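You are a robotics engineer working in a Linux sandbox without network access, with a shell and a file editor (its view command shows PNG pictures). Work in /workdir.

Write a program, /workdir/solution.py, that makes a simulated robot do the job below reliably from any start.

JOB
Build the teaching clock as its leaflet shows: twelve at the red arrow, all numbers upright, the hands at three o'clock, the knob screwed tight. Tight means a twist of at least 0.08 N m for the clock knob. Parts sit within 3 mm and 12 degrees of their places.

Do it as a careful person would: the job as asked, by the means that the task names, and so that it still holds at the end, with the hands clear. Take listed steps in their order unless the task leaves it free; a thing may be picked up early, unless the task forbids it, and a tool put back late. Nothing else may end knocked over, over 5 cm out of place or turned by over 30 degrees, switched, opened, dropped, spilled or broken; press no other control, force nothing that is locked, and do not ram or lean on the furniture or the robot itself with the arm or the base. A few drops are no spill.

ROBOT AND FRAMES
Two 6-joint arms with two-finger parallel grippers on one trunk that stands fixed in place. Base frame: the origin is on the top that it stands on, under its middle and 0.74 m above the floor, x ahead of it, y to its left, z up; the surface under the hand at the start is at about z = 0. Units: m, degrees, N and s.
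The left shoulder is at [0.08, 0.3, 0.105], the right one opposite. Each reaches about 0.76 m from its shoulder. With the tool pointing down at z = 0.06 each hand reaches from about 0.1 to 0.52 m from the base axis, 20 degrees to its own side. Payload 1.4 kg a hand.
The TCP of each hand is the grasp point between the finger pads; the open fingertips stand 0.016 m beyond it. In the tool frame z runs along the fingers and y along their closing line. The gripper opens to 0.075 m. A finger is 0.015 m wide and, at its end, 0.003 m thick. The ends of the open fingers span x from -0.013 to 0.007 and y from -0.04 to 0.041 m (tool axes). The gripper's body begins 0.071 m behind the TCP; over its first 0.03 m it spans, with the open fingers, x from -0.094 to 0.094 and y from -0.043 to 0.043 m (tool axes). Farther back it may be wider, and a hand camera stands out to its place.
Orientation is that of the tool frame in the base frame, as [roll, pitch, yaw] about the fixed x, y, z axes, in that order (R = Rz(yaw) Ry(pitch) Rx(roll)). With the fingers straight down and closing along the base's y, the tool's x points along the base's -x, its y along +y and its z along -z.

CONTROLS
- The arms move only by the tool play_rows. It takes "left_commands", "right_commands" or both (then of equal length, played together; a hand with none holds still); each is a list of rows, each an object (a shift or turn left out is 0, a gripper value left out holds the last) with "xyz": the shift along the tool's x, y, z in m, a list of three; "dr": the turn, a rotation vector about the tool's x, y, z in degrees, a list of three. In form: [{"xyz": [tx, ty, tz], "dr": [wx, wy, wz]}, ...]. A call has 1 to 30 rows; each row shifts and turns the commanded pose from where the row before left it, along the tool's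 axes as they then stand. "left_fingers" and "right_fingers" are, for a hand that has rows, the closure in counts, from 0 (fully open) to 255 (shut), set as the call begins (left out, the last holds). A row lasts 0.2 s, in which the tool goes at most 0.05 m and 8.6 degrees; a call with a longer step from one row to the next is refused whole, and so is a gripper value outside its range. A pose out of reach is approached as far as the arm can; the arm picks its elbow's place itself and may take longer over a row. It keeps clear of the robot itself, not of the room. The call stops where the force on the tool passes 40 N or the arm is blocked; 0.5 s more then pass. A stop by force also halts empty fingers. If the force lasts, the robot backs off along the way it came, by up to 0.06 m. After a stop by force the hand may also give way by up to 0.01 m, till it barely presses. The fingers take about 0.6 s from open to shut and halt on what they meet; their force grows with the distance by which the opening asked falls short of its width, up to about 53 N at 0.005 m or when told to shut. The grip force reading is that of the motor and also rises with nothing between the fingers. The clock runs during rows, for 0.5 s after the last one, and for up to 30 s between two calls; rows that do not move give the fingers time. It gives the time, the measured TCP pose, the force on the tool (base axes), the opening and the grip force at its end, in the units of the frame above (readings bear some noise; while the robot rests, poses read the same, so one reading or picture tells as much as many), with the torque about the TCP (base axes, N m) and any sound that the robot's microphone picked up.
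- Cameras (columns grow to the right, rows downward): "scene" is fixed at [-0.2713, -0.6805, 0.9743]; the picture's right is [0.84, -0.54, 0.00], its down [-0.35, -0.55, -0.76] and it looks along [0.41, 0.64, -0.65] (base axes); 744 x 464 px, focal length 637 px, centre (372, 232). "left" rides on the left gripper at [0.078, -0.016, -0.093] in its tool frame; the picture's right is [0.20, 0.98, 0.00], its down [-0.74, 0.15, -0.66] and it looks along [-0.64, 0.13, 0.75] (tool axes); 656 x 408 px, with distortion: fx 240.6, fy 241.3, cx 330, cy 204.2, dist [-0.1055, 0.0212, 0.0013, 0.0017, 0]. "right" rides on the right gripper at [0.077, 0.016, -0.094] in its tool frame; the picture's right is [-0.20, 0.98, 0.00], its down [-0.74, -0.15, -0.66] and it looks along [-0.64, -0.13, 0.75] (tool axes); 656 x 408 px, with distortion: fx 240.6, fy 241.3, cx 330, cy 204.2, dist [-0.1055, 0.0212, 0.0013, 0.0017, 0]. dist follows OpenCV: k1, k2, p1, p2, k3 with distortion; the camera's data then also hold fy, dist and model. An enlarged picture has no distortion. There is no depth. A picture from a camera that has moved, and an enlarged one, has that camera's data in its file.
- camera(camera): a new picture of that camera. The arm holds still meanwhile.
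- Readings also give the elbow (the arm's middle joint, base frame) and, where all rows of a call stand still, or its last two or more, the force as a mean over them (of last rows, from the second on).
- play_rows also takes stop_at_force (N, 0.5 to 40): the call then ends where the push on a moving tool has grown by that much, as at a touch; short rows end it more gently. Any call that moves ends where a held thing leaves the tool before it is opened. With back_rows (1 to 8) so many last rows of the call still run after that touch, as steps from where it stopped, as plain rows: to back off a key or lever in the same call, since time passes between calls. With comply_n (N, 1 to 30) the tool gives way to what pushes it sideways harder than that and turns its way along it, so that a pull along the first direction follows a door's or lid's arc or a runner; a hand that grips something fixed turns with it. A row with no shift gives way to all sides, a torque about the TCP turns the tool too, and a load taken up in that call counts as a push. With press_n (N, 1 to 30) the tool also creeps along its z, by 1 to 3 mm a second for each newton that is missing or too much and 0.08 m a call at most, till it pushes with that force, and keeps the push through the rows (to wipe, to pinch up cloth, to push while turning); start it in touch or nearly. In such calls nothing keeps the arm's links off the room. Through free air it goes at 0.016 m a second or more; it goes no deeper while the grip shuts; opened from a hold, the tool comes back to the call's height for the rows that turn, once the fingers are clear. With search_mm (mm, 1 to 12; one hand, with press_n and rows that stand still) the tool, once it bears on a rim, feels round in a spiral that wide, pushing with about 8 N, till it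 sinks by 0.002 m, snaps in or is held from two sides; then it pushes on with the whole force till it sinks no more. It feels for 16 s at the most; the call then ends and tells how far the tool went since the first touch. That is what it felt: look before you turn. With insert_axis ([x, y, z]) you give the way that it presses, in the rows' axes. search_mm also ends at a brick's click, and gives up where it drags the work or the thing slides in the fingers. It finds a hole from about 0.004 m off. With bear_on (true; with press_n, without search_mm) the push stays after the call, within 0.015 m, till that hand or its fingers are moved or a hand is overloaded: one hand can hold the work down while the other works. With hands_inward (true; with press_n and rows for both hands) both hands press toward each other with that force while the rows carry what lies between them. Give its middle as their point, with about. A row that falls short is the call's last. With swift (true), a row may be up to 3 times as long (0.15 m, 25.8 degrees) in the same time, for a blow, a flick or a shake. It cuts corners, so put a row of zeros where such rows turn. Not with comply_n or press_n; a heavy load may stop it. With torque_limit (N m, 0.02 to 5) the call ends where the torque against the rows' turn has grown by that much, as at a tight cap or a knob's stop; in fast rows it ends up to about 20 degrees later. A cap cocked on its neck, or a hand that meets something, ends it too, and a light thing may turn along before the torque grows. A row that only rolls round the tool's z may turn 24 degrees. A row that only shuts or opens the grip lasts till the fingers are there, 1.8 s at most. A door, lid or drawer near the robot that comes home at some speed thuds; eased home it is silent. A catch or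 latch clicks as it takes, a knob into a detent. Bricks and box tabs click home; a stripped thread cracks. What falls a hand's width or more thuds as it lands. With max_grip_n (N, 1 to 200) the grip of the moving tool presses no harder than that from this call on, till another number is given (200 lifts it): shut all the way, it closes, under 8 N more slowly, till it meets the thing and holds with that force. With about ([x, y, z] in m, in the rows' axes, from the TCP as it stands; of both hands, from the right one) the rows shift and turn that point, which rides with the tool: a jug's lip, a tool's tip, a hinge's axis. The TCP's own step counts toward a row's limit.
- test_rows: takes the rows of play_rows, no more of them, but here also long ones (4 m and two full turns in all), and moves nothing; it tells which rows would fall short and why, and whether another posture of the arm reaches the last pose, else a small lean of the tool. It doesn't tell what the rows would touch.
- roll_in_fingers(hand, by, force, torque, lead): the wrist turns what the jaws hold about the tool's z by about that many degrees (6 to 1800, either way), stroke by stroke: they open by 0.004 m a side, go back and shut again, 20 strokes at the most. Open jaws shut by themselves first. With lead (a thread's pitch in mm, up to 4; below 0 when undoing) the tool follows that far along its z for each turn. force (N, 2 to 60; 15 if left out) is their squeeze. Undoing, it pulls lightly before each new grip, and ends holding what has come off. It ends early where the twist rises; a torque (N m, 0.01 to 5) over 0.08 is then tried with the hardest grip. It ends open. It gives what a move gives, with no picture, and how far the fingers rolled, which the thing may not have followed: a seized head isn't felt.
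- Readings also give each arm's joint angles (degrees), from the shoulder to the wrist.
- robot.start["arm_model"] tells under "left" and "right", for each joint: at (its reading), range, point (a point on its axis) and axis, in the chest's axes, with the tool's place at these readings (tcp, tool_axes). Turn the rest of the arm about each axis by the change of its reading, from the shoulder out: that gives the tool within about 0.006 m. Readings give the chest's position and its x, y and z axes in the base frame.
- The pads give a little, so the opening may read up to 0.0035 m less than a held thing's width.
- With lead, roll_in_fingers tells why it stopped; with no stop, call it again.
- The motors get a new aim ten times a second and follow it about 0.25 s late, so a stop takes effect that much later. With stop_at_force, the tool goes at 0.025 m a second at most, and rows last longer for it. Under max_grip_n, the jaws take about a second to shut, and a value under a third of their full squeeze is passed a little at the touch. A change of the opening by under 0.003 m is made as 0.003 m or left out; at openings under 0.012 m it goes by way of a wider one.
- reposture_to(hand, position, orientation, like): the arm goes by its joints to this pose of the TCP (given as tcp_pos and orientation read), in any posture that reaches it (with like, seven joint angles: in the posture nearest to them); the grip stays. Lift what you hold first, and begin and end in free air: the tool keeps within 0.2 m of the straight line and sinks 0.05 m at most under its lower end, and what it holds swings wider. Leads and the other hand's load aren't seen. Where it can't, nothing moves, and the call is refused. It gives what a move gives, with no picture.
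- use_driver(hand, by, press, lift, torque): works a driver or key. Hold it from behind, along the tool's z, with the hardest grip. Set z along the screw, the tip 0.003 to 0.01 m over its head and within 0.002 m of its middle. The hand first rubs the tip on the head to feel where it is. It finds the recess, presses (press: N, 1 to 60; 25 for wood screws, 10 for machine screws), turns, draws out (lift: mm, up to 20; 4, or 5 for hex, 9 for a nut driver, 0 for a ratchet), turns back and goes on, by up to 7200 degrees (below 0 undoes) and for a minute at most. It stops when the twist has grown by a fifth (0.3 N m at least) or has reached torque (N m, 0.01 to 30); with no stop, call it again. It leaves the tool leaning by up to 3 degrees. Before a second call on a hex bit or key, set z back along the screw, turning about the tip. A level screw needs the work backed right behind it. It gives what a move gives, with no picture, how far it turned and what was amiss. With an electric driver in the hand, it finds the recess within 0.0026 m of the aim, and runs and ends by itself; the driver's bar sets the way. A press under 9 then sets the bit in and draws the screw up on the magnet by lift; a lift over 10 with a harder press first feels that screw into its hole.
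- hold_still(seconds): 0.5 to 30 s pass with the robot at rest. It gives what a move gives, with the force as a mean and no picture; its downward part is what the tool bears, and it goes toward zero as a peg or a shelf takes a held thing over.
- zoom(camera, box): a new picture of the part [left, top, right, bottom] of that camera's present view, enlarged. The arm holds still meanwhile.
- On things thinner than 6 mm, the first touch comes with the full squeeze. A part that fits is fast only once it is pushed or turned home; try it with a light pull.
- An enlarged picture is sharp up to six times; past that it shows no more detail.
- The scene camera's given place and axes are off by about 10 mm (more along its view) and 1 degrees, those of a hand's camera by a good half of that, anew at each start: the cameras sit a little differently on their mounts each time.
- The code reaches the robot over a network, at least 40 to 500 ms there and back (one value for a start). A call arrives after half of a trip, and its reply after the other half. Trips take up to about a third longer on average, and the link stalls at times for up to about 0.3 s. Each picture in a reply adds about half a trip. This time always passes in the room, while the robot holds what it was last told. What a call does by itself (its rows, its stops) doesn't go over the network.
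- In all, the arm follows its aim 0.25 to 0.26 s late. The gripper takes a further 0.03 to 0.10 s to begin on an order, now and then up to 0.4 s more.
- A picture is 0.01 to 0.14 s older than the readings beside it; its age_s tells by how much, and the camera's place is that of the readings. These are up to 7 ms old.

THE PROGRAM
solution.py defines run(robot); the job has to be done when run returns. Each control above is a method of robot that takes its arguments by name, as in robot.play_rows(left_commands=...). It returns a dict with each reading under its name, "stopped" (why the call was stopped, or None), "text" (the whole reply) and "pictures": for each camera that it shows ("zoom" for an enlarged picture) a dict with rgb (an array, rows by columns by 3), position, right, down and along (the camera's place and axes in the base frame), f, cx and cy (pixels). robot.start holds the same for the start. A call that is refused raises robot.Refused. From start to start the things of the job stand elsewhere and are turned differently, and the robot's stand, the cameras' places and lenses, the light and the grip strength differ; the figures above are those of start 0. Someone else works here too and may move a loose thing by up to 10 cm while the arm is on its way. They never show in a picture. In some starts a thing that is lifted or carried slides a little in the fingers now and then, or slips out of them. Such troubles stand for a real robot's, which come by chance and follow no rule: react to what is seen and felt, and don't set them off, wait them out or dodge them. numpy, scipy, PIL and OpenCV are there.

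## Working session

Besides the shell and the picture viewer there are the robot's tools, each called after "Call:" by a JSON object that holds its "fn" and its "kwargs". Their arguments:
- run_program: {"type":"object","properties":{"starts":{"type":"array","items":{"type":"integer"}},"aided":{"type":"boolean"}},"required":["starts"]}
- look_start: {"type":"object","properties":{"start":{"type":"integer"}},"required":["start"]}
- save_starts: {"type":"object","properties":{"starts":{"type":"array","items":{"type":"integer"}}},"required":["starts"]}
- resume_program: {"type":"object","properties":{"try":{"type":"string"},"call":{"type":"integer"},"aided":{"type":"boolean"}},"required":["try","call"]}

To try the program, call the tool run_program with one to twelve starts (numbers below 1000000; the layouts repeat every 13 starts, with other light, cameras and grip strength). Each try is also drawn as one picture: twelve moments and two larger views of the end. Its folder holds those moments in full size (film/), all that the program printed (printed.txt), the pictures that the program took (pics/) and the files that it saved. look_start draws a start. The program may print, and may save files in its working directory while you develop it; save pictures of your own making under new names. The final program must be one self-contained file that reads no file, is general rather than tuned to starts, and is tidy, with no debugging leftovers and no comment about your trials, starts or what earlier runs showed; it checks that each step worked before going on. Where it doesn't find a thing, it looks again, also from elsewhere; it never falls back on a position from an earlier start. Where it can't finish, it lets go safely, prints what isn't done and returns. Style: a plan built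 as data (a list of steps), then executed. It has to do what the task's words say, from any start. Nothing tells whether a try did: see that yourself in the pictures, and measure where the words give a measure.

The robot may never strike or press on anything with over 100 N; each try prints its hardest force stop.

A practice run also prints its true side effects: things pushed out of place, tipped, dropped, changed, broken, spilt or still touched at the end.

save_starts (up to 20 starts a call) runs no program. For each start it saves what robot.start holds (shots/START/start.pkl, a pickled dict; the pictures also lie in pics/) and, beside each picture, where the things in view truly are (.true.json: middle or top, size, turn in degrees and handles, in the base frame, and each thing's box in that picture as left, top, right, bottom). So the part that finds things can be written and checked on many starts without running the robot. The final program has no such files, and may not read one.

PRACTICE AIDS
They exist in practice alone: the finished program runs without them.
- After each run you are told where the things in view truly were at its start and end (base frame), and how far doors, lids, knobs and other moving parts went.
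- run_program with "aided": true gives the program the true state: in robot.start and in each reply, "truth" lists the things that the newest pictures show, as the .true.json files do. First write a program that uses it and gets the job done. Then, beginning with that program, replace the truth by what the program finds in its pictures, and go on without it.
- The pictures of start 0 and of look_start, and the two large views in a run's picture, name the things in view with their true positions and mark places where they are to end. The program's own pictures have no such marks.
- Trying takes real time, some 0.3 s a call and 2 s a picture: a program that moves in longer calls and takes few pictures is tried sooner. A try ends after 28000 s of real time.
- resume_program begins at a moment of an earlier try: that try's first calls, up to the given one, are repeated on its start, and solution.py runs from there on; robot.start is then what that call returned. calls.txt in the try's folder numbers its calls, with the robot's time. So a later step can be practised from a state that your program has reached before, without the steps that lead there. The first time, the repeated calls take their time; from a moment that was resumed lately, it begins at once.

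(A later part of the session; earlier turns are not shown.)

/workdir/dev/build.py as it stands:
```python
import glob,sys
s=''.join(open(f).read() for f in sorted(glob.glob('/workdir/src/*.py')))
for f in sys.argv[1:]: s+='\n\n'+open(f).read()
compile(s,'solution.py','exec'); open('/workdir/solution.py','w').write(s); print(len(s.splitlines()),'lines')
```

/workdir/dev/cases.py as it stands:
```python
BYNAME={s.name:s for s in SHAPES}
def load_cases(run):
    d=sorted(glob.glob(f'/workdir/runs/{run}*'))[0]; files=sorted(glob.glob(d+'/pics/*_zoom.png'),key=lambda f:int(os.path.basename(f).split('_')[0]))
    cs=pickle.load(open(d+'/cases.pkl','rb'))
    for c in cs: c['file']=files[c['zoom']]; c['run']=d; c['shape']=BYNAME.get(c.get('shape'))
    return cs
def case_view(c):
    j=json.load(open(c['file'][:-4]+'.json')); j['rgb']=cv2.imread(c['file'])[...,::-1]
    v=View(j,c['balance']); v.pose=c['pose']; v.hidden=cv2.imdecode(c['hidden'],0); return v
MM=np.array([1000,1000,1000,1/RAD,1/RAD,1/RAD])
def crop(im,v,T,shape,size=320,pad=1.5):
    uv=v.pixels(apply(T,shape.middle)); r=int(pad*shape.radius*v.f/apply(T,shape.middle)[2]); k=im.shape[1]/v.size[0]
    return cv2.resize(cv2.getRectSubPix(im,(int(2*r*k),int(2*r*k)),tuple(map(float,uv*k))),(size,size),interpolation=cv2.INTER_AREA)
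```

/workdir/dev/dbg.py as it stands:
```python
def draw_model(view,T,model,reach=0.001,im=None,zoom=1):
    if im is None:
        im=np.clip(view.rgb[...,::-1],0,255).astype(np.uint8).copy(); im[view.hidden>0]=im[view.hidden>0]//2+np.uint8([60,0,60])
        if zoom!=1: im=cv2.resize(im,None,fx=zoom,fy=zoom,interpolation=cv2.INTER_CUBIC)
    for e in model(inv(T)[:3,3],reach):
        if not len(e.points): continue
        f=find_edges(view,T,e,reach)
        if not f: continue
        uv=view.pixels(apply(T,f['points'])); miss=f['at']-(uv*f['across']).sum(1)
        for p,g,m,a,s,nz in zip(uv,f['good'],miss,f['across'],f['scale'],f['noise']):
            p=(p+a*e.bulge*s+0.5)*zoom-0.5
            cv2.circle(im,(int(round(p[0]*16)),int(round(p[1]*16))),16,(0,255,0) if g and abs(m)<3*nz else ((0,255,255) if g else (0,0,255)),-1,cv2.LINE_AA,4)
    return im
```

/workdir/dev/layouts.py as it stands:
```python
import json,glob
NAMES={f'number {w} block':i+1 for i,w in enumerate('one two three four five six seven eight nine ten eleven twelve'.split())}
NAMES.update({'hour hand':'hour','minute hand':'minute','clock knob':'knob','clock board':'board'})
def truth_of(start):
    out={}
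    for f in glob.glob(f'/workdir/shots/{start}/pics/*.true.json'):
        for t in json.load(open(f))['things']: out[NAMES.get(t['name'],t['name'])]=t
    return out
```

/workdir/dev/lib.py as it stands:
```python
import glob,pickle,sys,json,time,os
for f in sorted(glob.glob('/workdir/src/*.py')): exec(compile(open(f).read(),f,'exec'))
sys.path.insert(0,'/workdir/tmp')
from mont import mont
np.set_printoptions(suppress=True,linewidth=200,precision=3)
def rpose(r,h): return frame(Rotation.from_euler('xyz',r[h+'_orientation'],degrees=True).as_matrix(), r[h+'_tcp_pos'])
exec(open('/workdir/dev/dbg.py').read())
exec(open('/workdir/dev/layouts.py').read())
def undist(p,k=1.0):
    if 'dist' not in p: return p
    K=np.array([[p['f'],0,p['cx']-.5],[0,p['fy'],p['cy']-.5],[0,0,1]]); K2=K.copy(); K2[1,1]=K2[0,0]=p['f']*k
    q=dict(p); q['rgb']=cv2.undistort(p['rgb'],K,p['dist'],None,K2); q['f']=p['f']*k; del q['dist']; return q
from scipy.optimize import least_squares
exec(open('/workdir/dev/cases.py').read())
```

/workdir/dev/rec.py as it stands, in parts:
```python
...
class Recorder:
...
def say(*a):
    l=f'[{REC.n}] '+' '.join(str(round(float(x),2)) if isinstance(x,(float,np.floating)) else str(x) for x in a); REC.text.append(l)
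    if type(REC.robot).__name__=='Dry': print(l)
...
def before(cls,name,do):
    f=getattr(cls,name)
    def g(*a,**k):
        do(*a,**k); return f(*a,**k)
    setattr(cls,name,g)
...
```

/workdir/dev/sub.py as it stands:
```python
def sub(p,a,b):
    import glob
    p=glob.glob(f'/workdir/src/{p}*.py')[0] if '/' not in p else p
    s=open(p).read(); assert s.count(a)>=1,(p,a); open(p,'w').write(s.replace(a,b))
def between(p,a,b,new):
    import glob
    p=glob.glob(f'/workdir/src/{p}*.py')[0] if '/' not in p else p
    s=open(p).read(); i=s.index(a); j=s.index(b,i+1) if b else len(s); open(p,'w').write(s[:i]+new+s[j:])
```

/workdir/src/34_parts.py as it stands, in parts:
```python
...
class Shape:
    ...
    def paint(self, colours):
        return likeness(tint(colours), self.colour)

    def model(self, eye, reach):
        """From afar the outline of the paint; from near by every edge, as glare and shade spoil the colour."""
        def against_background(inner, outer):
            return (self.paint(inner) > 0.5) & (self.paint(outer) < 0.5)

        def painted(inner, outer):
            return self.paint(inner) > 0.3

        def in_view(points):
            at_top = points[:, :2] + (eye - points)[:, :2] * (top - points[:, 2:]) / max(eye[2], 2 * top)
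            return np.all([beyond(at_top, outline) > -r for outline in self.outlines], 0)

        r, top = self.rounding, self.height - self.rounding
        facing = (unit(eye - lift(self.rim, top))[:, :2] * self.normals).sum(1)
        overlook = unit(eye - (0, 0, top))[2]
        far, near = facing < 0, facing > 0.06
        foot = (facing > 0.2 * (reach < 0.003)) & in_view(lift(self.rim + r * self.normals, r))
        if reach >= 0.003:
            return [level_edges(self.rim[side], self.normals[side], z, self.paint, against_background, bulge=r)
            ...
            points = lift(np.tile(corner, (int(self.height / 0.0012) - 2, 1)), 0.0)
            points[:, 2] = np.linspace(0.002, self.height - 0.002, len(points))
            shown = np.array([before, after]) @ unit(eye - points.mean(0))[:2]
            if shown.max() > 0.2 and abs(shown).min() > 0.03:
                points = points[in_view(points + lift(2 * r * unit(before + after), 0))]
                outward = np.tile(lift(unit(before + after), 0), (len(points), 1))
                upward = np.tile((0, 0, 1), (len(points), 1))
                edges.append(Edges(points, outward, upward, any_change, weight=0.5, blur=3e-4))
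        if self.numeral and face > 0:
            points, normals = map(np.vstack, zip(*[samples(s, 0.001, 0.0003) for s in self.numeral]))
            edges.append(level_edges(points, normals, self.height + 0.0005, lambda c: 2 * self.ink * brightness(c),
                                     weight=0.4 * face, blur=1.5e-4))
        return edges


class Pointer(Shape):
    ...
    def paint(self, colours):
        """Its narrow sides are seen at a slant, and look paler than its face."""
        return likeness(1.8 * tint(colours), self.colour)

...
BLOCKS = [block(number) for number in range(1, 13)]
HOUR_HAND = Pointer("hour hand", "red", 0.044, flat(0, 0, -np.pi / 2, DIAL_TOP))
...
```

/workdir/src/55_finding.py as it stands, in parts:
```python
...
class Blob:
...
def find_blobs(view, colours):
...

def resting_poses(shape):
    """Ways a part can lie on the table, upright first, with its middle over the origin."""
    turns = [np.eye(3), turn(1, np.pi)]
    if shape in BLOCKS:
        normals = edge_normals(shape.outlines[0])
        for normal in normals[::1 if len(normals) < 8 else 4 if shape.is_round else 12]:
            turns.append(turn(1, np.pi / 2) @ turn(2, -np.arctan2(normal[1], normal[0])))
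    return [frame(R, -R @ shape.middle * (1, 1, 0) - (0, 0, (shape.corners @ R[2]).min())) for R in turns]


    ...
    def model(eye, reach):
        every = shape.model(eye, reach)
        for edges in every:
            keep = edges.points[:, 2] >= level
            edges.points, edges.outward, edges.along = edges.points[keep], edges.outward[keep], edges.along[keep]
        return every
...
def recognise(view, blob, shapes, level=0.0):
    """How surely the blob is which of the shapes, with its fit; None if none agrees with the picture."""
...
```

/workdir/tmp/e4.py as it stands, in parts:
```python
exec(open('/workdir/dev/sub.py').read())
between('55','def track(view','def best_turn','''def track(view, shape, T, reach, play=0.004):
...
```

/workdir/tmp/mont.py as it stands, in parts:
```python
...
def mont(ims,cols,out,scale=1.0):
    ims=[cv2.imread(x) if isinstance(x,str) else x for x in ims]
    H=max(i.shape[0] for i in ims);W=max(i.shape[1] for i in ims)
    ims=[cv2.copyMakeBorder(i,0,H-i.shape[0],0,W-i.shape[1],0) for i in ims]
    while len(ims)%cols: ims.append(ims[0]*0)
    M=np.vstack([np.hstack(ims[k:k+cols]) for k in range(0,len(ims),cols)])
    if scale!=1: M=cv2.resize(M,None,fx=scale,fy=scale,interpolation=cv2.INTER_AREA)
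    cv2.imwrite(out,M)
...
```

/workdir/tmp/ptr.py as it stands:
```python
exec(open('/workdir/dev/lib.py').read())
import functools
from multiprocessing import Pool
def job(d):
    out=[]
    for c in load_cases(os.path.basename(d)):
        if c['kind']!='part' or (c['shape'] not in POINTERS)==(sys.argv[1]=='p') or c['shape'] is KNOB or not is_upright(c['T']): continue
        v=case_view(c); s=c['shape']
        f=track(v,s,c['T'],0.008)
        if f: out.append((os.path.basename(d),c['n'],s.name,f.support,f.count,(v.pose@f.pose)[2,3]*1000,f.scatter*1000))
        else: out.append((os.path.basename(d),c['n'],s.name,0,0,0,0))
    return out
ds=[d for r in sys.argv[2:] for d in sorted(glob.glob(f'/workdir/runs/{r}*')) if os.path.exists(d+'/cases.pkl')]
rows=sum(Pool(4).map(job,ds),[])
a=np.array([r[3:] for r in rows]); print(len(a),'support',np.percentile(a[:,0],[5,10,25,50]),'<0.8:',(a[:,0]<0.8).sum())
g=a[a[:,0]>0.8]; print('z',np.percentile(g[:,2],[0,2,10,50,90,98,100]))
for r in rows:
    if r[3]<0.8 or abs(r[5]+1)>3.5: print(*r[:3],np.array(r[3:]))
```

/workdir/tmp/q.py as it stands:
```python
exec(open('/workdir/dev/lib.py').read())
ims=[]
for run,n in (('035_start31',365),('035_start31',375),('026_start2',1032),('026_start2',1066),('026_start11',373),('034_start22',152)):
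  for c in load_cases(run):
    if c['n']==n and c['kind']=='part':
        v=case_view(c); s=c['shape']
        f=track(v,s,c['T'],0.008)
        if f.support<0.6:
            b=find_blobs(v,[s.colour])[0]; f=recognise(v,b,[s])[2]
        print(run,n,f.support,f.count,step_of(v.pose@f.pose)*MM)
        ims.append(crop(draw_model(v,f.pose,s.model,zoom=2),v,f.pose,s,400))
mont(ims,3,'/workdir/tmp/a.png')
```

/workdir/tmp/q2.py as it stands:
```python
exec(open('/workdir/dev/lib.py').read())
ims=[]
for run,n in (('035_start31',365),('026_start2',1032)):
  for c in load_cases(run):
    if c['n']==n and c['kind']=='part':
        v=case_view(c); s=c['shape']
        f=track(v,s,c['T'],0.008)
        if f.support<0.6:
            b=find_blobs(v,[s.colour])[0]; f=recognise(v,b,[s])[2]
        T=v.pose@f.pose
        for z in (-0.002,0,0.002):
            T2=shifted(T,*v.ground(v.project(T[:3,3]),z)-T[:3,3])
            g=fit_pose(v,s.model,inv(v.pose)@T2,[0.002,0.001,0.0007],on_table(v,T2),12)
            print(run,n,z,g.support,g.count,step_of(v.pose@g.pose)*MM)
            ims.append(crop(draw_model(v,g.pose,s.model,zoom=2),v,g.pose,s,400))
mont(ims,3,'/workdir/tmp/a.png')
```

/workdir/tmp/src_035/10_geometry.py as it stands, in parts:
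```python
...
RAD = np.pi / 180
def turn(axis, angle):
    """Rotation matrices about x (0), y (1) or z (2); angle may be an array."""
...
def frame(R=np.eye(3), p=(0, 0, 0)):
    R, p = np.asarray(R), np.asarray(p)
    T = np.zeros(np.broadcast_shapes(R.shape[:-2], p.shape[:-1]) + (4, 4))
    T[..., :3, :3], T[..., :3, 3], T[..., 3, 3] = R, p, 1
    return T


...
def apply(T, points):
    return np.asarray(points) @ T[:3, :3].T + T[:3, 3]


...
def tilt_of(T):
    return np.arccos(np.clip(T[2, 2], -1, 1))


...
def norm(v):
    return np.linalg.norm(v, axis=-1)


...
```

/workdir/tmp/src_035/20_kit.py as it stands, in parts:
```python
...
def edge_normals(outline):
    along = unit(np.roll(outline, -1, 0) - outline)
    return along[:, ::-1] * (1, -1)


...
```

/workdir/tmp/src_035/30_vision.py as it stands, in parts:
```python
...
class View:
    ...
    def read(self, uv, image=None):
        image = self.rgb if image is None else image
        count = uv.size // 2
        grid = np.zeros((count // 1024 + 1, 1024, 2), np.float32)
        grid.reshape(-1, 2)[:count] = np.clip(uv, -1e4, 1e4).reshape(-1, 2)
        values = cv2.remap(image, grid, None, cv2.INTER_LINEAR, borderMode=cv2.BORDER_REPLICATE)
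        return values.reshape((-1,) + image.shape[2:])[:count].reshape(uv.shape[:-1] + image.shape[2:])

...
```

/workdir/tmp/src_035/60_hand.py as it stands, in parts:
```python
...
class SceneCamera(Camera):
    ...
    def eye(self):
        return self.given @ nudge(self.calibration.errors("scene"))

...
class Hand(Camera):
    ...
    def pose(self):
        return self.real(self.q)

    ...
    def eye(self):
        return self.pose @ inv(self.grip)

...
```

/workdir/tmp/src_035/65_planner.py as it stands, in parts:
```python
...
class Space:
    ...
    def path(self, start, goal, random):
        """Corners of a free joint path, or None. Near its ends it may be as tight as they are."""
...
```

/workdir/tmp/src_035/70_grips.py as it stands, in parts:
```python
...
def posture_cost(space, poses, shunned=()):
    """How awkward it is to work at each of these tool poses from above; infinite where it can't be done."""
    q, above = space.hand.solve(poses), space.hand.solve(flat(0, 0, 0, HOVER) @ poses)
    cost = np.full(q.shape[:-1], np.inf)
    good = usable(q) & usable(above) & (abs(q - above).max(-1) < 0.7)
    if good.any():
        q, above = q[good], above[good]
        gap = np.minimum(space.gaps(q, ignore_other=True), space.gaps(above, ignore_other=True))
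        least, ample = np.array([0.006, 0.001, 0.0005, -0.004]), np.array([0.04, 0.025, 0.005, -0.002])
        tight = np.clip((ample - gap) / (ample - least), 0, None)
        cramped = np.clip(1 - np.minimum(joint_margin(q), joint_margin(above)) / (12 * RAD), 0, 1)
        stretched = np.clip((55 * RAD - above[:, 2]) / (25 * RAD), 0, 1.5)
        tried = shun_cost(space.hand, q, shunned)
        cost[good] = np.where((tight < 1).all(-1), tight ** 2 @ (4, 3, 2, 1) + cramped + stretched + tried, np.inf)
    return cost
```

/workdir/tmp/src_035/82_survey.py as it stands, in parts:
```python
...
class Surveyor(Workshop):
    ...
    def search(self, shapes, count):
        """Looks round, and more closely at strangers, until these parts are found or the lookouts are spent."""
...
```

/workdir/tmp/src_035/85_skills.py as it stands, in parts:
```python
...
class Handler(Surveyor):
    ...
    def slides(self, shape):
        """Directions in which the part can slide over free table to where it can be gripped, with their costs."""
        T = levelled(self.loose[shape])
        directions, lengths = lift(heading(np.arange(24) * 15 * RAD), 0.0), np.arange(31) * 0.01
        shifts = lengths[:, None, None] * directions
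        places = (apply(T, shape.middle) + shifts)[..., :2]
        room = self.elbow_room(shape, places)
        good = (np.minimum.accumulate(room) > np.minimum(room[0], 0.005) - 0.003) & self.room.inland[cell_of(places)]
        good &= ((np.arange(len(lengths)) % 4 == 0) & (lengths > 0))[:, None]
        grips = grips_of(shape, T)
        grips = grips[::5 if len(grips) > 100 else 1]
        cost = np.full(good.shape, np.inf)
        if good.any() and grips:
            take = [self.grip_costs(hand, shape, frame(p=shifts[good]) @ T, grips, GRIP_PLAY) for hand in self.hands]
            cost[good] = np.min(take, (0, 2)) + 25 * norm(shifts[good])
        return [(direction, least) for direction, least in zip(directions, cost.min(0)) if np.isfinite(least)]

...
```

View /workdir/tmp/a.png

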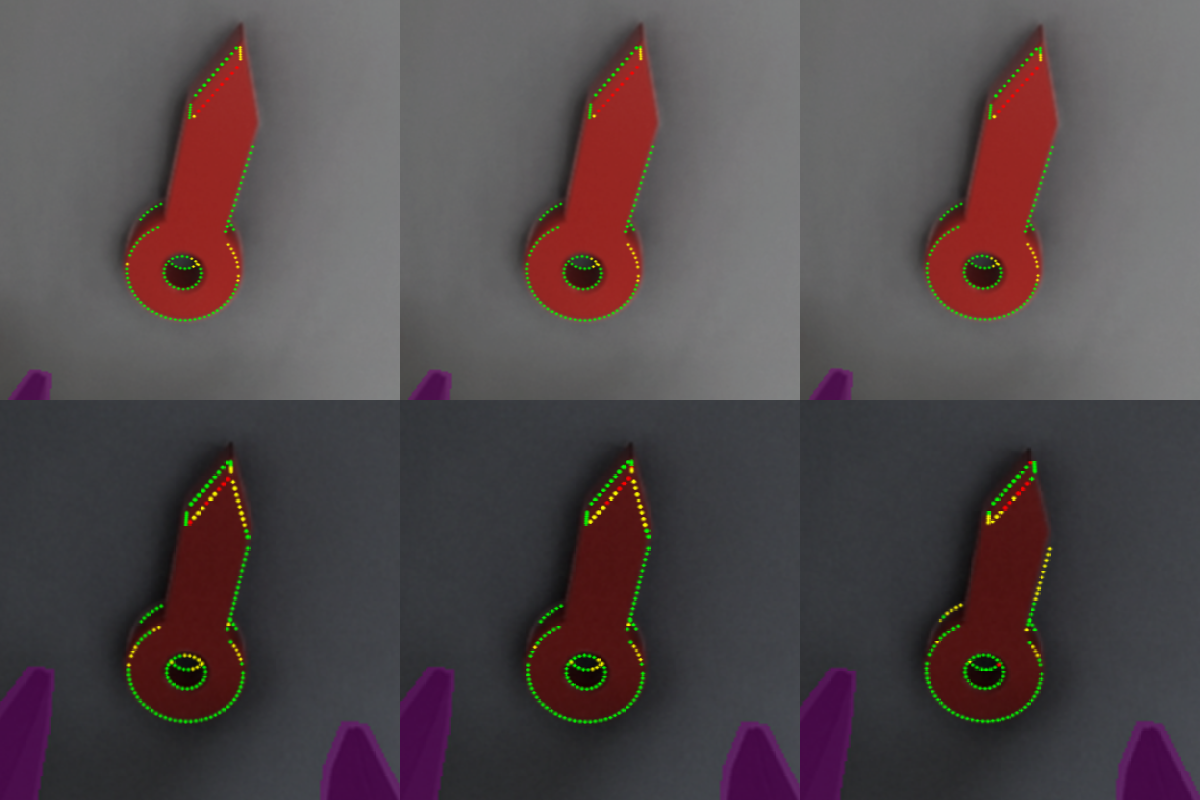

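```bash
cd /workdir && cp tmp/src_035/55_finding.py src/55_finding.py && python tmp/ptr.py b 033 035_start28 035_start32 | head -2 && cat > tmp/e5.py <<'E'
exec(open('/workdir/dev/sub.py').read())
sub('34','''            return self.paint(inner) > 0.3
''','''            return (self.paint(inner) > 0.3) & (self.paint(outer) < 0.8)
''')
E
python tmp/e5.py; python tmp/q2.py;  python tmp/q.py; python tmp/ptr.py p 026 033 034 035_start28 035_start30 035_start32 | head -2;  python tmp/ptr.py b 033 035_start28 035_start32 | head -2
```

```text
281 support [0.364 0.77  0.948 0.984] <0.8: 31
z [-4.96  -3.892 -2.832 -1.635 -0.222  1.155  3.056]
035_start31 365 -0.002 0.9062380405663988 166 [ 95.704 564.935   0.406  -0.424  -0.072 176.806]
035_start31 365 0 0.9100650593187907 167 [ 95.712 564.868   0.493  -0.394  -0.062 176.775]
035_start31 365 0.002 0.9100650593187907 167 [ 95.73  564.769   0.614  -0.347  -0.057 176.721]
026_start2 1032 -0.002 0.6561708288092654 136 [404.047 509.984  -4.729   0.116  -0.45  148.446]
026_start2 1032 0 0.648932319942092 139 [403.055 507.716  -1.182  -0.112  -0.574 150.073]
026_start2 1032 0.002 0.6235975389069852 132 [403.721 509.252  -3.577   0.099  -0.354 148.588]
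035_start31 365 0.909371384496722 166 [ 95.695 564.874   0.486  -0.207  -0.033 176.778]
035_start31 375 0.958075100255195 205 [ 96.508 564.444   0.98   -0.036  -0.734 176.379]
026_start2 1032 0.7144408251900107 124 [404.562 511.615  -7.121  -0.011  -0.441 149.734]
026_start2 1066 0.8616798997074802 166 [  59.079  -64.021    2.586   -0.339    0.305 -130.267]
026_start11 373 0.9499582985821518 155 [ 152.56   549.86     3.769    0.027    0.286 -177.653]
034_start22 152 0.7066115702479339 60 [131.715  62.538  -1.684   0.328   0.736  99.118]
228 support [0.235 0.319 0.883 0.945] <0.8: 49
z [-3.052 -2.703 -2.003 -0.459  1.666  3.182  3.769]
281 support [0.364 0.77  0.948 0.984] <0.8: 31
z [-4.96  -3.892 -2.832 -1.635 -0.222  1.155  3.056]
```

```bash
cd /workdir && cat > tmp/troubles.py <<'E'
import re,glob,pickle,sys,os,numpy as np
np.set_printoptions(suppress=True,precision=1,linewidth=200)
for d in sorted(sum([glob.glob(f'/workdir/runs/{p}*') for p in sys.argv[1:]],[])):
    if not os.path.exists(d+'/trace.txt'): continue
    L=open(d+'/trace.txt').read().split('\n'); prev=None; out=[]; touched={}
    for l in L:
        m=re.match(r'\[(\d+)\] (PICK|PUSH) (block \d+|hour hand|minute hand|knob)',l)
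        if m: prev=None; touched.setdefault(m.group(3),int(m.group(1)))
        m=re.search(r'^\[(\d+)\] see_load sup (\S+) held \[(.*?)\]',l)
        if m:
            v=np.array(m.group(3).split(),float)
            if prev is not None and np.linalg.norm(v[:3]-prev[:3])>1.5: out.append(f'slide@{m.group(1)} {v[:4]-prev[:4]}')
            prev=v
        if 'see_load None' in l: out.append('none@'+l.split(']')[0][1:])
    st,log=pickle.load(open(d+'/log.pkl','rb')); last={}
    W='one two three four five six seven eight nine ten eleven twelve'.split()
    for n,(name,k,r) in enumerate([(0,0,st)]+log):
        tcp=[np.array(r[h+'_tcp_pos']) for h in ('left','right') if h+'_tcp_pos' in r]
        for t in r.get('truth') or []:
            nm=t['name']; s='block %d'%(W.index(nm.split()[1])+1) if nm.startswith('number') else nm.replace('clock knob','knob')
            c=np.array(t['centre'])*1000
            if nm in last and np.linalg.norm(c-last[nm][1])>6 and (s not in touched or last[nm][0]<touched[s]+3 and c[2]<14): out.append(f'moved {s} {last[nm][0]}->{n} by {c-last[nm][1]} (first pick {touched.get(s)})')
            last[nm]=n,c
    print(os.path.basename(d),len(log),'aided' if last else '',out[:7])
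E
python tmp/troubles.py 02 033 034 035 2>&1 | cut -c1-600
```

```text
020_start22 89 aided ['moved block 9 84->85 by [-23.  16.   5.] (first pick None)', 'moved hour hand 85->86 by [-17.   5.   0.] (first pick None)', 'moved hour hand 86->87 by [-29.   5.   0.] (first pick None)']
020_start4 118 aided ['moved block 1 74->75 by [-13.  15.   1.] (first pick None)', 'moved block 5 75->76 by [-18.   2.   0.] (first pick None)', 'moved block 3 89->90 by [-15. -14.   2.] (first pick None)', 'moved minute hand 101->102 by [-51.  17.   0.] (first pick None)', 'moved block 8 111->112 by [-26. -12.   1.] (first pick None)']
021_start1 199 aided ['moved clock board 22->23 by [63. 42.  0.] (first pick None)', 'moved block 3 90->91 by [-10.  -3.   0.] (first pick None)', 'moved block 3 92->93 by [-10.  -4.   0.] (first pick None)', 'moved block 3 94->95 by [-12.  -4.   0.] (first pick None)', 'moved block 12 110->111 by [-5. -6.  0.] (first pick None)', 'moved block 12 112->113 by [-4. -7.  0.] (first pick None)', 'moved block 12 114->115 by [-4. -8.  1.] (first pick None)']
022_start4 116 aided ['moved block 1 77->78 by [-9. 13.  1.] (first pick None)', 'moved block 3 87->88 by [-15. -11.   2.] (first pick None)', 'moved block 6 99->100 by [-12. -16.   0.] (first pick None)', 'moved block 8 111->112 by [-20. -11.   1.] (first pick None)']
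023_start4 185 aided []
025_start0 89 aided ['moved long wall 13->14 by [-84.   0.   0.] (first pick None)', 'moved long wall 28->32 by [84.  0.  0.] (first pick None)', 'moved long wall 33->53 by [-84.   0.   0.] (first pick None)', 'moved long wall 79->80 by [84.  0.  0.] (first pick None)', 'moved long wall 81->86 by [-84.   0.   0.] (first pick None)']
025_start22 80 aided ['moved minute hand 76->77 by [39. -6.  0.] (first pick None)']
025_start3 171 aided ['moved hour hand 125->126 by [-22.  16.   0.] (first pick None)', 'moved hour hand 135->136 by [-27.  20.   0.] (first pick None)', 'moved hour hand 145->146 by [18. -2.  0.] (first pick None)', 'moved hour hand 158->159 by [-36.  13.   0.] (first pick None)', 'moved hour hand 168->169 by [-33.  -3.   0.] (first pick None)']
025_start4 105 aided ['moved block 1 80->81 by [-25.  27.  -2.] (first pick None)', 'moved block 8 90->91 by [-37. -10.  -2.] (first pick None)', 'moved block 8 101->102 by [-34. -12.  -2.] (first pick None)']
026_start10 530 aided ['slide@400 [-2.5  0.6  4.3  0.9]', 'moved long wall 5->67 by [-84.   0.   0.] (first pick None)', 'moved long wall 68->168 by [84.  0.  0.] (first pick None)', 'moved long wall 173->358 by [-84.   0.   0.] (first pick None)']
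026_start11 513 aided ['moved block 2 91->92 by [-40.  25.   0.] (first pick 91)', 'moved block 2 92->93 by [-8.  5.  0.] (first pick 91)', 'moved block 2 93->94 by [-23.  14.   0.] (first pick 91)']
026_start12 474 aided ['moved long wall 30->51 by [-84.   0.   0.] (first pick None)', 'moved long wall 73->114 by [84.  0.  0.] (first pick None)', 'moved long wall 280->346 by [-84.   0.   0.] (first pick None)']
026_start2 1233 aided ['none@1109', 'moved block 2 87->88 by [-24. -42.   0.] (first pick 87)', 'moved block 2 88->89 by [-5. -9.  0.] (first pick 87)', 'moved block 2 89->90 by [-19. -33.   0.] (first pick 87)']
026_start5 549 aided ['moved clock board 155->156 by [-3.  6.  0.] (first pick None)', 'moved block 9 286->287 by [32. 23. -3.] (first pick 289)']
026_start6 474 aided ['none@379', 'moved block 2 98->99 by [86. 40.  0.] (first pick 97)']
026_start7 621 aided ['none@261', 'moved block 3 119->120 by [-40. -53.   0.] (first pick 117)', 'moved long wall 90->120 by [ 59. -59.   0.] (first pick None)', 'moved long wall 181->249 by [-59.  59.   0.] (first pick None)', 'moved long wall 311->342 by [ 59. -59.   0.] (first pick None)']
026_start8 475 aided ['moved grooved post 74->75 by [-80.   0.   0.] (first pick None)', 'moved grooved post 75->76 by [80.  0.  0.] (first pick None)', 'moved long wall 5->78 by [-84.   0.   0.] (first pick None)', 'moved long wall 87->114 by [84.  0.  0.] (first pick None)', 'moved long wall 121->167 by [-84.   0.   0.] (first pick None)', 'moved long wall 196->224 by [84.  0.  0.] (first pick None)', 'moved long wall 264->334 by [-84.   0.   0.] (first pick None)']
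033_start0 527 aided ['slide@381 [-1.4  0.   1.1  0.3]', 'none@385', 'moved long wall 9->10 by [-84.   0.   0.] (first pick None)', 'moved long wall 10->13 by [84.  0.  0.] (first pick None)', 'moved long wall 15->16 by [-84.   0.   0.] (first pick None)', 'moved long wall 29->33 by [84.  0.  0.] (first pick None)', 'moved long wall 34->51 by [-84.   0.   0.] (first pick None)']
033_start22 787 aided ['slide@665 [-0.8  0.3  3.6  0. ]', 'moved block 2 137->138 by [-4. -6.  0.] (first pick 185)', 'moved block 2 147->148 by [-26. -11.  -1.] (first pick 185)', 'moved block 2 166->167 by [-25.  25.   0.] (first pick 185)', 'moved block 2 182->183 by [-34.  18.   0.] (first pick 185)', 'moved block 4 284->285 by [ 32. -68.   0.] (first pick 284)', 'moved minute hand 585->586 by [37. -8.  0.] (first pick 588)']
033_start3 530 aided ['slide@312 [-1.8  0.5  1.9 -0.2]', 'moved block 6 222->223 by [ 11. -61.   0.] (first pick 221)', 'moved hour hand 369->370 by [-13.  35.   0.] (first pick 372)']
033_start4 660 aided ['slide@257 [ 1.3  0.2 -1.9  2.4]', 'moved block 6 297->298 by [-27. -27.   0.] (first pick 313)', 'moved block 6 309->310 by [-34. -20.  -1.] (first pick 313)']
034_start22 847 aided ['slide@403 [-2.2  0.2  1.4 -0.8]', 'slide@405 [ 2.4  0.1 -1.7 -0.1]']
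034_start4 896 aided ['slide@231 [ 1.5  0.2 -2.  -2.4]', 'none@323', 'slide@813 [ 1.2 -0.8 -2.1 -0.2]', 'moved clock board 232->233 by [-6. -3.  0.] (first pick None)']
035_start28 504 aided ['none@375']
035_start30 874 aided ['slide@80 [-1.9 -0.5  1.9  0. ]', 'slide@724 [ 1.5 -0.2 -0.5 -0.7]']
035_start31 1154 aided []
035_start32 494 aided []
```

```bash
cd /workdir && cat > tmp/e6.py <<'E'
exec(open('/workdir/dev/sub.py').read())
sub('34','''    def model(self, eye, reach):
        """From afar the outline''','''    def model(self, eye, reach):
        """The edges that show from the eye; from below they are those of its mirror image, without the number."""
        if eye[2] > self.height / 2:
            return self.edges_from_above(eye, reach, self.numeral)
        every = self.edges_from_above(eye * (1, 1, -1) + (0, 0, self.height), reach, [])
        for edges in every:
            edges.points = edges.points * (1, 1, -1) + (0, 0, self.height)
        return every

    def edges_from_above(self, eye, reach, numeral):
        """From afar the outline''')
sub('34','''        if self.numeral and face > 0:''','''        if numeral and face > 0:''')
sub('34','''0.0003) for s in self.numeral]))''','''0.0003) for s in numeral]))''')
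sub('34','''    def model(self, eye, reach):
        edges = super().model(eye, reach)
''','''    def edges_from_above(self, eye, reach, numeral):
        edges = super().edges_from_above(eye, reach, numeral)
''')
between('55','def resting_poses','    return [frame(R, -R','''def resting_poses(shape):
    """Ways a part can lie on the table, upright first, with its middle over the origin."""
    if shape in BLOCKS:
        normals = edge_normals(shape.outlines[0])
        turns, normals = [np.eye(3), turn(1, np.pi)], normals[::1 if len(normals) < 8 else 4 if shape.is_round else 12]
    else:
        turns, normals = [np.eye(3)], [(1, (shape.outlines[0][0, 0] - shape.outlines[1][1, 0]) / shape.outlines[1][1, 1])]
    turns += [turn(1, np.pi / 2) @ turn(2, -np.arctan2(y, x)) for x, y in normals]
''')
sub('85','''        grips = grips[::5 if len(grips) > 100 else 1]
''','''        if not grips:  # a clock hand on its edge falls flat when it is pushed across
            return [(direction, 0.0) for direction in directions[good[4] & (abs(directions @ T[:3, 2]) > 0.8)]]
        grips = grips[::5 if len(grips) > 100 else 1]
''')
sub('85','if good.any() and grips:','if good.any():')
E
python tmp/e6.py; cat > dev/drop.py <<'E'
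# ---- development only: lets go of parts in mid carry
_getattr=Recorder.__getattr__
DROP=dict(left=None,done=set(),rng=np.random.default_rng(int(time.time())))
def _arm(w,h,s,g):
    if s.name in DROPS and s.name not in DROP['done']: DROP['left']=int(DROP['rng'].integers(*DROP_ROWS))
    else: DROP['left']=None
before(Handler,'pick',_arm)
def _dropping(s,name):
    call=_getattr(s,name)
    if name!='play_rows': return call
    def play(**k):
        side='left' if 'left_commands' in k else 'right'; rows=k[side+'_commands']
        hand=[h for h in BUILDER.hands if h.name==side][0]
        if not hand.load or DROP['left'] is None or 'stop_at_force' in k or side+'_fingers' in k: return call(**k)
        if DROP['left']>=len(rows): DROP['left']-=len(rows); return call(**k)
        still=[{'xyz':[0,0,0],'dr':[0,0,0]}]; n=DROP['left']; DROP['left']=None; DROP['done'].add(hand.load[0].name)
        if n: call(**{side+'_commands':rows[:n]})
        call(**{side+'_commands':rows[n:n+1]+still*2,side+'_fingers':int(255*(1-(hand.opening+0.01)/0.075))})
        r=dict(call(**{side+'_commands':still*4,side+'_fingers':255})); r['stopped']='dropped'
        say('DROPPED',hand.load[0].name,np.array(r[side+'_tcp_pos'])*1000)
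        hand.read(r); hand.aim=hand.reading
        return r
    return play
Recorder.__getattr__=_dropping
E
cat > tmp/cfg.py <<'E'
DROPS={f'block {k}' for k in (1,2,3,5,6,8,9,10)}; DROP_ROWS=(2,16)
E
python tmp/ptr.py b 033 035_start28 035_start32 | head -2; cat > tmp/q.py <<'E'
exec(open('/workdir/dev/lib.py').read())
ims=[]; seen=set()
for c in load_cases('035_start31'):
    if c['kind']=='recognise' and c['colour']=='red' and c['n']>400 and len(ims)<12:
        v=case_view(c); s=HOUR_HAND
        b=min(find_blobs(v,['red']),key=lambda b:norm(b.middle-c['middle']),default=None)
        if b is None or norm(b.middle[:2]-(0.1,0.57))>0.04: continue
        r=recognise(v,b,[s])
        print(c['n'],c['camera'],r and (round(r[0],2),round(r[2].support,2),apply(v.pose@r[2].pose,s.middle)*1000,tilt_of(v.pose@r[2].pose)/RAD))
        if r: ims.append(crop(draw_model(v,r[2].pose,s.model,zoom=2),v,r[2].pose,s,300))
mont(ims,4,'/workdir/tmp/a.png')
E
python tmp/q.py
```

```text
281 support [0.364 0.77  0.948 0.984] <0.8: 31
z [-4.96  -3.892 -2.832 -1.635 -0.222  1.155  3.056]
401 left (np.float64(1.58), np.float64(0.95), array([105.553, 574.135,   8.459]), np.float64(90.06041493340408))
404 left (np.float64(1.67), np.float64(0.97), array([102.662, 572.912,   8.376]), np.float64(90.3039131131275))
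407 left (np.float64(1.67), np.float64(0.97), array([102.926, 573.098,   9.564]), np.float64(90.2855778704938))
410 left (np.float64(1.66), np.float64(0.96), array([104.336, 572.561,   9.473]), np.float64(90.16302266255877))
413 left (np.float64(1.57), np.float64(0.89), array([105.289, 573.799,   7.803]), np.float64(89.57850391390012))
416 left (np.float64(1.67), np.float64(0.97), array([103.468, 572.746,   8.288]), np.float64(89.6698140164171))
425 scene (np.float64(1.75), np.float64(1.0), array([100.181, 592.457,   9.795]), np.float64(89.82747900818323))
428 left (np.float64(1.54), np.float64(0.64), array([105.41 , 571.444,  10.969]), np.float64(0.3085828290538027))
431 left (np.float64(1.62), np.float64(0.94), array([105.971, 574.606,   7.597]), np.float64(90.08210614399908))
434 left (np.float64(1.66), np.float64(0.98), array([104.559, 572.811,   7.678]), np.float64(90.4634234549984))
437 left (np.float64(1.68), np.float64(0.96), array([103.078, 572.678,   9.407]), np.float64(90.08545323091005))
439 left (np.float64(1.61), np.float64(0.96), array([102.798, 573.02 ,   9.99 ]), np.float64(89.90954565818548))
```

View /workdir/tmp/a.png

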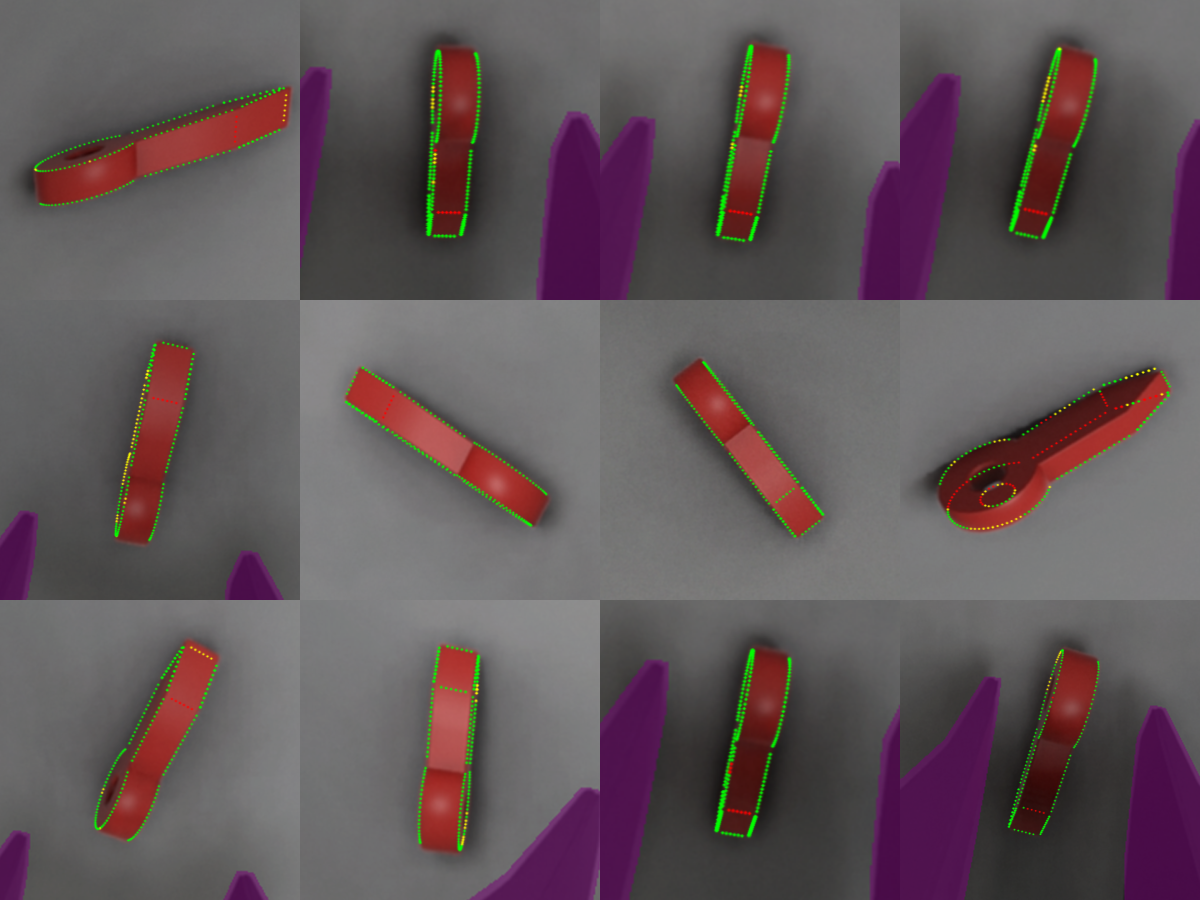

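```bash
cd /workdir && python dev/build.py dev/rec.py tmp/cfg.py dev/drop.py
```

```text
2989 lines
```

Call:
{"fn": "run_program", "kwargs": {"starts": [39,47], "aided": true}}

```text
start 39: the program ran to its end; ended at 2565 s after 1629 calls; force stops 0; side effects: none; picture: runs/036_start39/film.png
truly, at the start (base frame, m): clock board middle [0.305, 0.127, 0.025], turned -93.0 degrees; number one block middle [0.469, -0.209, 0.013], turned 0.0 degrees; number two block middle [0.133, 0.547, 0.013], turned -51.0 degrees; number three block middle [0.309, -0.056, 0.013], turned 125.0 degrees; number four block middle [0.387, 0.418, 0.013], turned -154.0 degrees; number five block middle [0.155, -0.052, 0.013], turned 23.0 degrees; number six block middle [0.284, -0.121, 0.013], turned -107.0 degrees; number seven block middle [0.14, 0.257, 0.013], turned -173.0 degrees; number eight block middle [0.061, 0.101, 0.013], turned -133.0 degrees; number nine block middle [0.347, 0.33, 0.013], turned 145.0 degrees; number ten block middle [0.154, -0.137, 0.013], turned 4.0 degrees; number eleven block middle [0.206, 0.52, 0.013], turned 84.0 degrees; number twelve block middle [0.239, 0.614, 0.013], turned 82.0 degrees; hour hand middle [0.195, 0.443, 0.005], turned -63.0 degrees; minute hand middle [0.332, -0.255, 0.005], turned -132.0 degrees; clock knob middle [0.303, 0.56, 0.008], turned 8.0 degrees
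truly, at the end (base frame, m): clock board middle [0.304, 0.128, 0.025], turned -93.0 degrees; number one block middle [0.384, 0.076, 0.022], turned -93.0 degrees; number two block middle [0.347, 0.044, 0.022], turned -93.0 degrees; number three block middle [0.301, 0.026, 0.031], turned -162.0 degrees; number four block middle [0.252, 0.047, 0.022], turned -93.0 degrees; number five block middle [0.22, 0.084, 0.022], turned -93.0 degrees; number six block middle [0.209, 0.133, 0.022], turned -93.0 degrees; number seven block middle [0.224, 0.179, 0.022], turned -94.0 degrees; number eight block middle [0.261, 0.212, 0.022], turned -93.0 degrees; number nine block middle [0.309, 0.222, 0.022], turned -93.0 degrees; number ten block middle [0.357, 0.207, 0.022], turned -93.0 degrees; number eleven block middle [0.388, 0.171, 0.022], turned -93.0 degrees; number twelve block middle [0.399, 0.123, 0.022], turned -93.0 degrees; hour hand middle [0.303, 0.112, 0.024], turned 177.0 degrees; minute hand middle [0.331, 0.124, 0.033], turned -98.0 degrees; clock knob middle [0.304, 0.128, 0.048], turned -125.0 degrees
Not done: put the block 3 in its place (the block 3 is not found)
1629 calls 860 pics 283 cpu; ['82:the right arm does not get there: dropped', '152:the left arm does not get there: dropped', '187:the left arm does not get there: dropped', '214:the block 3 is not found', '243:the block 3 is not found', '269:the block 3 is not found', '301:the block 3 is not found', '317:the right arm does not get there: out of reach', '320:the right arm does not get there: something holds it back', '322:the right arm does not get there: something holds it back', '357:the left arm does not get there: dropped', '405:the right arm does not get there: dropped', '447:the block 6 is not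 found', '484:the block 6 is not found', '519:the block 6 is not found', '560:the block 6 is not found', '599:the block 6 is not found', '636:the block 6 is not found', '673:the block 6 is not found', '684:the right arm was stopped: out of reach', '728:the left arm does not get there: dropped', '738:the left arm does not get there: no free way', '791:the left arm does not get there: dropped', '837:the left arm does not get there: dropped', '960:the block 3 is not found', '1018:the block 3 is not found', '1086:the block 3 is not found', '1153:the block 3 is not found', '1216:the block 3 is not found', '1267:the block 3 is not found', '1329:the block 3 is not found', '1395:the block 3 is not found']

start 47: the program did not end by itself; ended at 7347 s after 4396 calls; force stops 0; side effects: ck one on the floor; ck ten is still touched; picture: runs/036_start47/film.png
truly, at the start (base frame, m): clock board middle [0.361, 0.171, 0.025], turned -96.0 degrees; number one block middle [0.058, -0.1, 0.013], turned 29.0 degrees; number two block middle [0.122, 0.114, 0.013], turned -153.0 degrees; number three block middle [0.379, -0.015, 0.013], turned 38.0 degrees; number four block middle [0.235, 0.463, 0.013], turned 20.0 degrees; number five block middle [0.183, 0.266, 0.013], turned 102.0 degrees; number six block middle [0.094, 0.014, 0.013], turned 121.0 degrees; number eight block middle [0.461, -0.067, 0.013], turned -124.0 degrees; number nine block middle [0.257, 0.558, 0.013], turned -104.0 degrees; number ten block middle [0.31, -0.021, 0.013], turned -176.0 degrees; number eleven block middle [0.492, 0.348, 0.013], turned 165.0 degrees; number twelve block middle [0.36, 0.435, 0.013], turned 11.0 degrees; hour hand middle [0.248, 0.372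, 0.005], turned -24.0 degrees; minute hand middle [0.148, -0.116, 0.005], turned -69.0 degrees; clock knob middle [0.428, 0.367, 0.008], turned 143.0 degrees; long wall middle [0.307, -0.31, 0.041], turned -90.0 degrees
truly, at the end (base frame, m): clock board middle [0.361, 0.171, 0.025], turned -96.0 degrees; number two block middle [0.4, 0.085, 0.022], turned -95.0 degrees; number three block middle [0.351, 0.077, 0.022], turned -96.0 degrees; number four block middle [0.305, 0.095, 0.022], turned -95.0 degrees; number five block middle [0.011, 0.456, 0.016], turned -121.0 degrees; number six block middle [0.266, 0.182, 0.022], turned -96.0 degrees; number seven block middle [0.284, 0.227, 0.022], turned -97.0 degrees; number eight block middle [0.322, 0.119, 0.04], turned -101.0 degrees; number ten block middle [0.299, -0.013, 0.047], turned 29.0 degrees; number eleven block middle [0.447, 0.21, 0.022], turned -97.0 degrees; number twelve block middle [0.455, 0.161, 0.022], turned -97.0 degrees; minute hand middle [0.148, -0.116, 0.005], turned -69.0 degrees; clock knob middle [0.428, 0.367, 0.008], turned 143.0 degrees; grooved post middle [0.225, -0.439, 0.035], turned -102.0 degrees; grooved post middle [0.305, -0.439, 0.035], turned -84.0 degrees; organizer base middle [0.285, -0.595, 0.047], turned -90.0 degrees
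```

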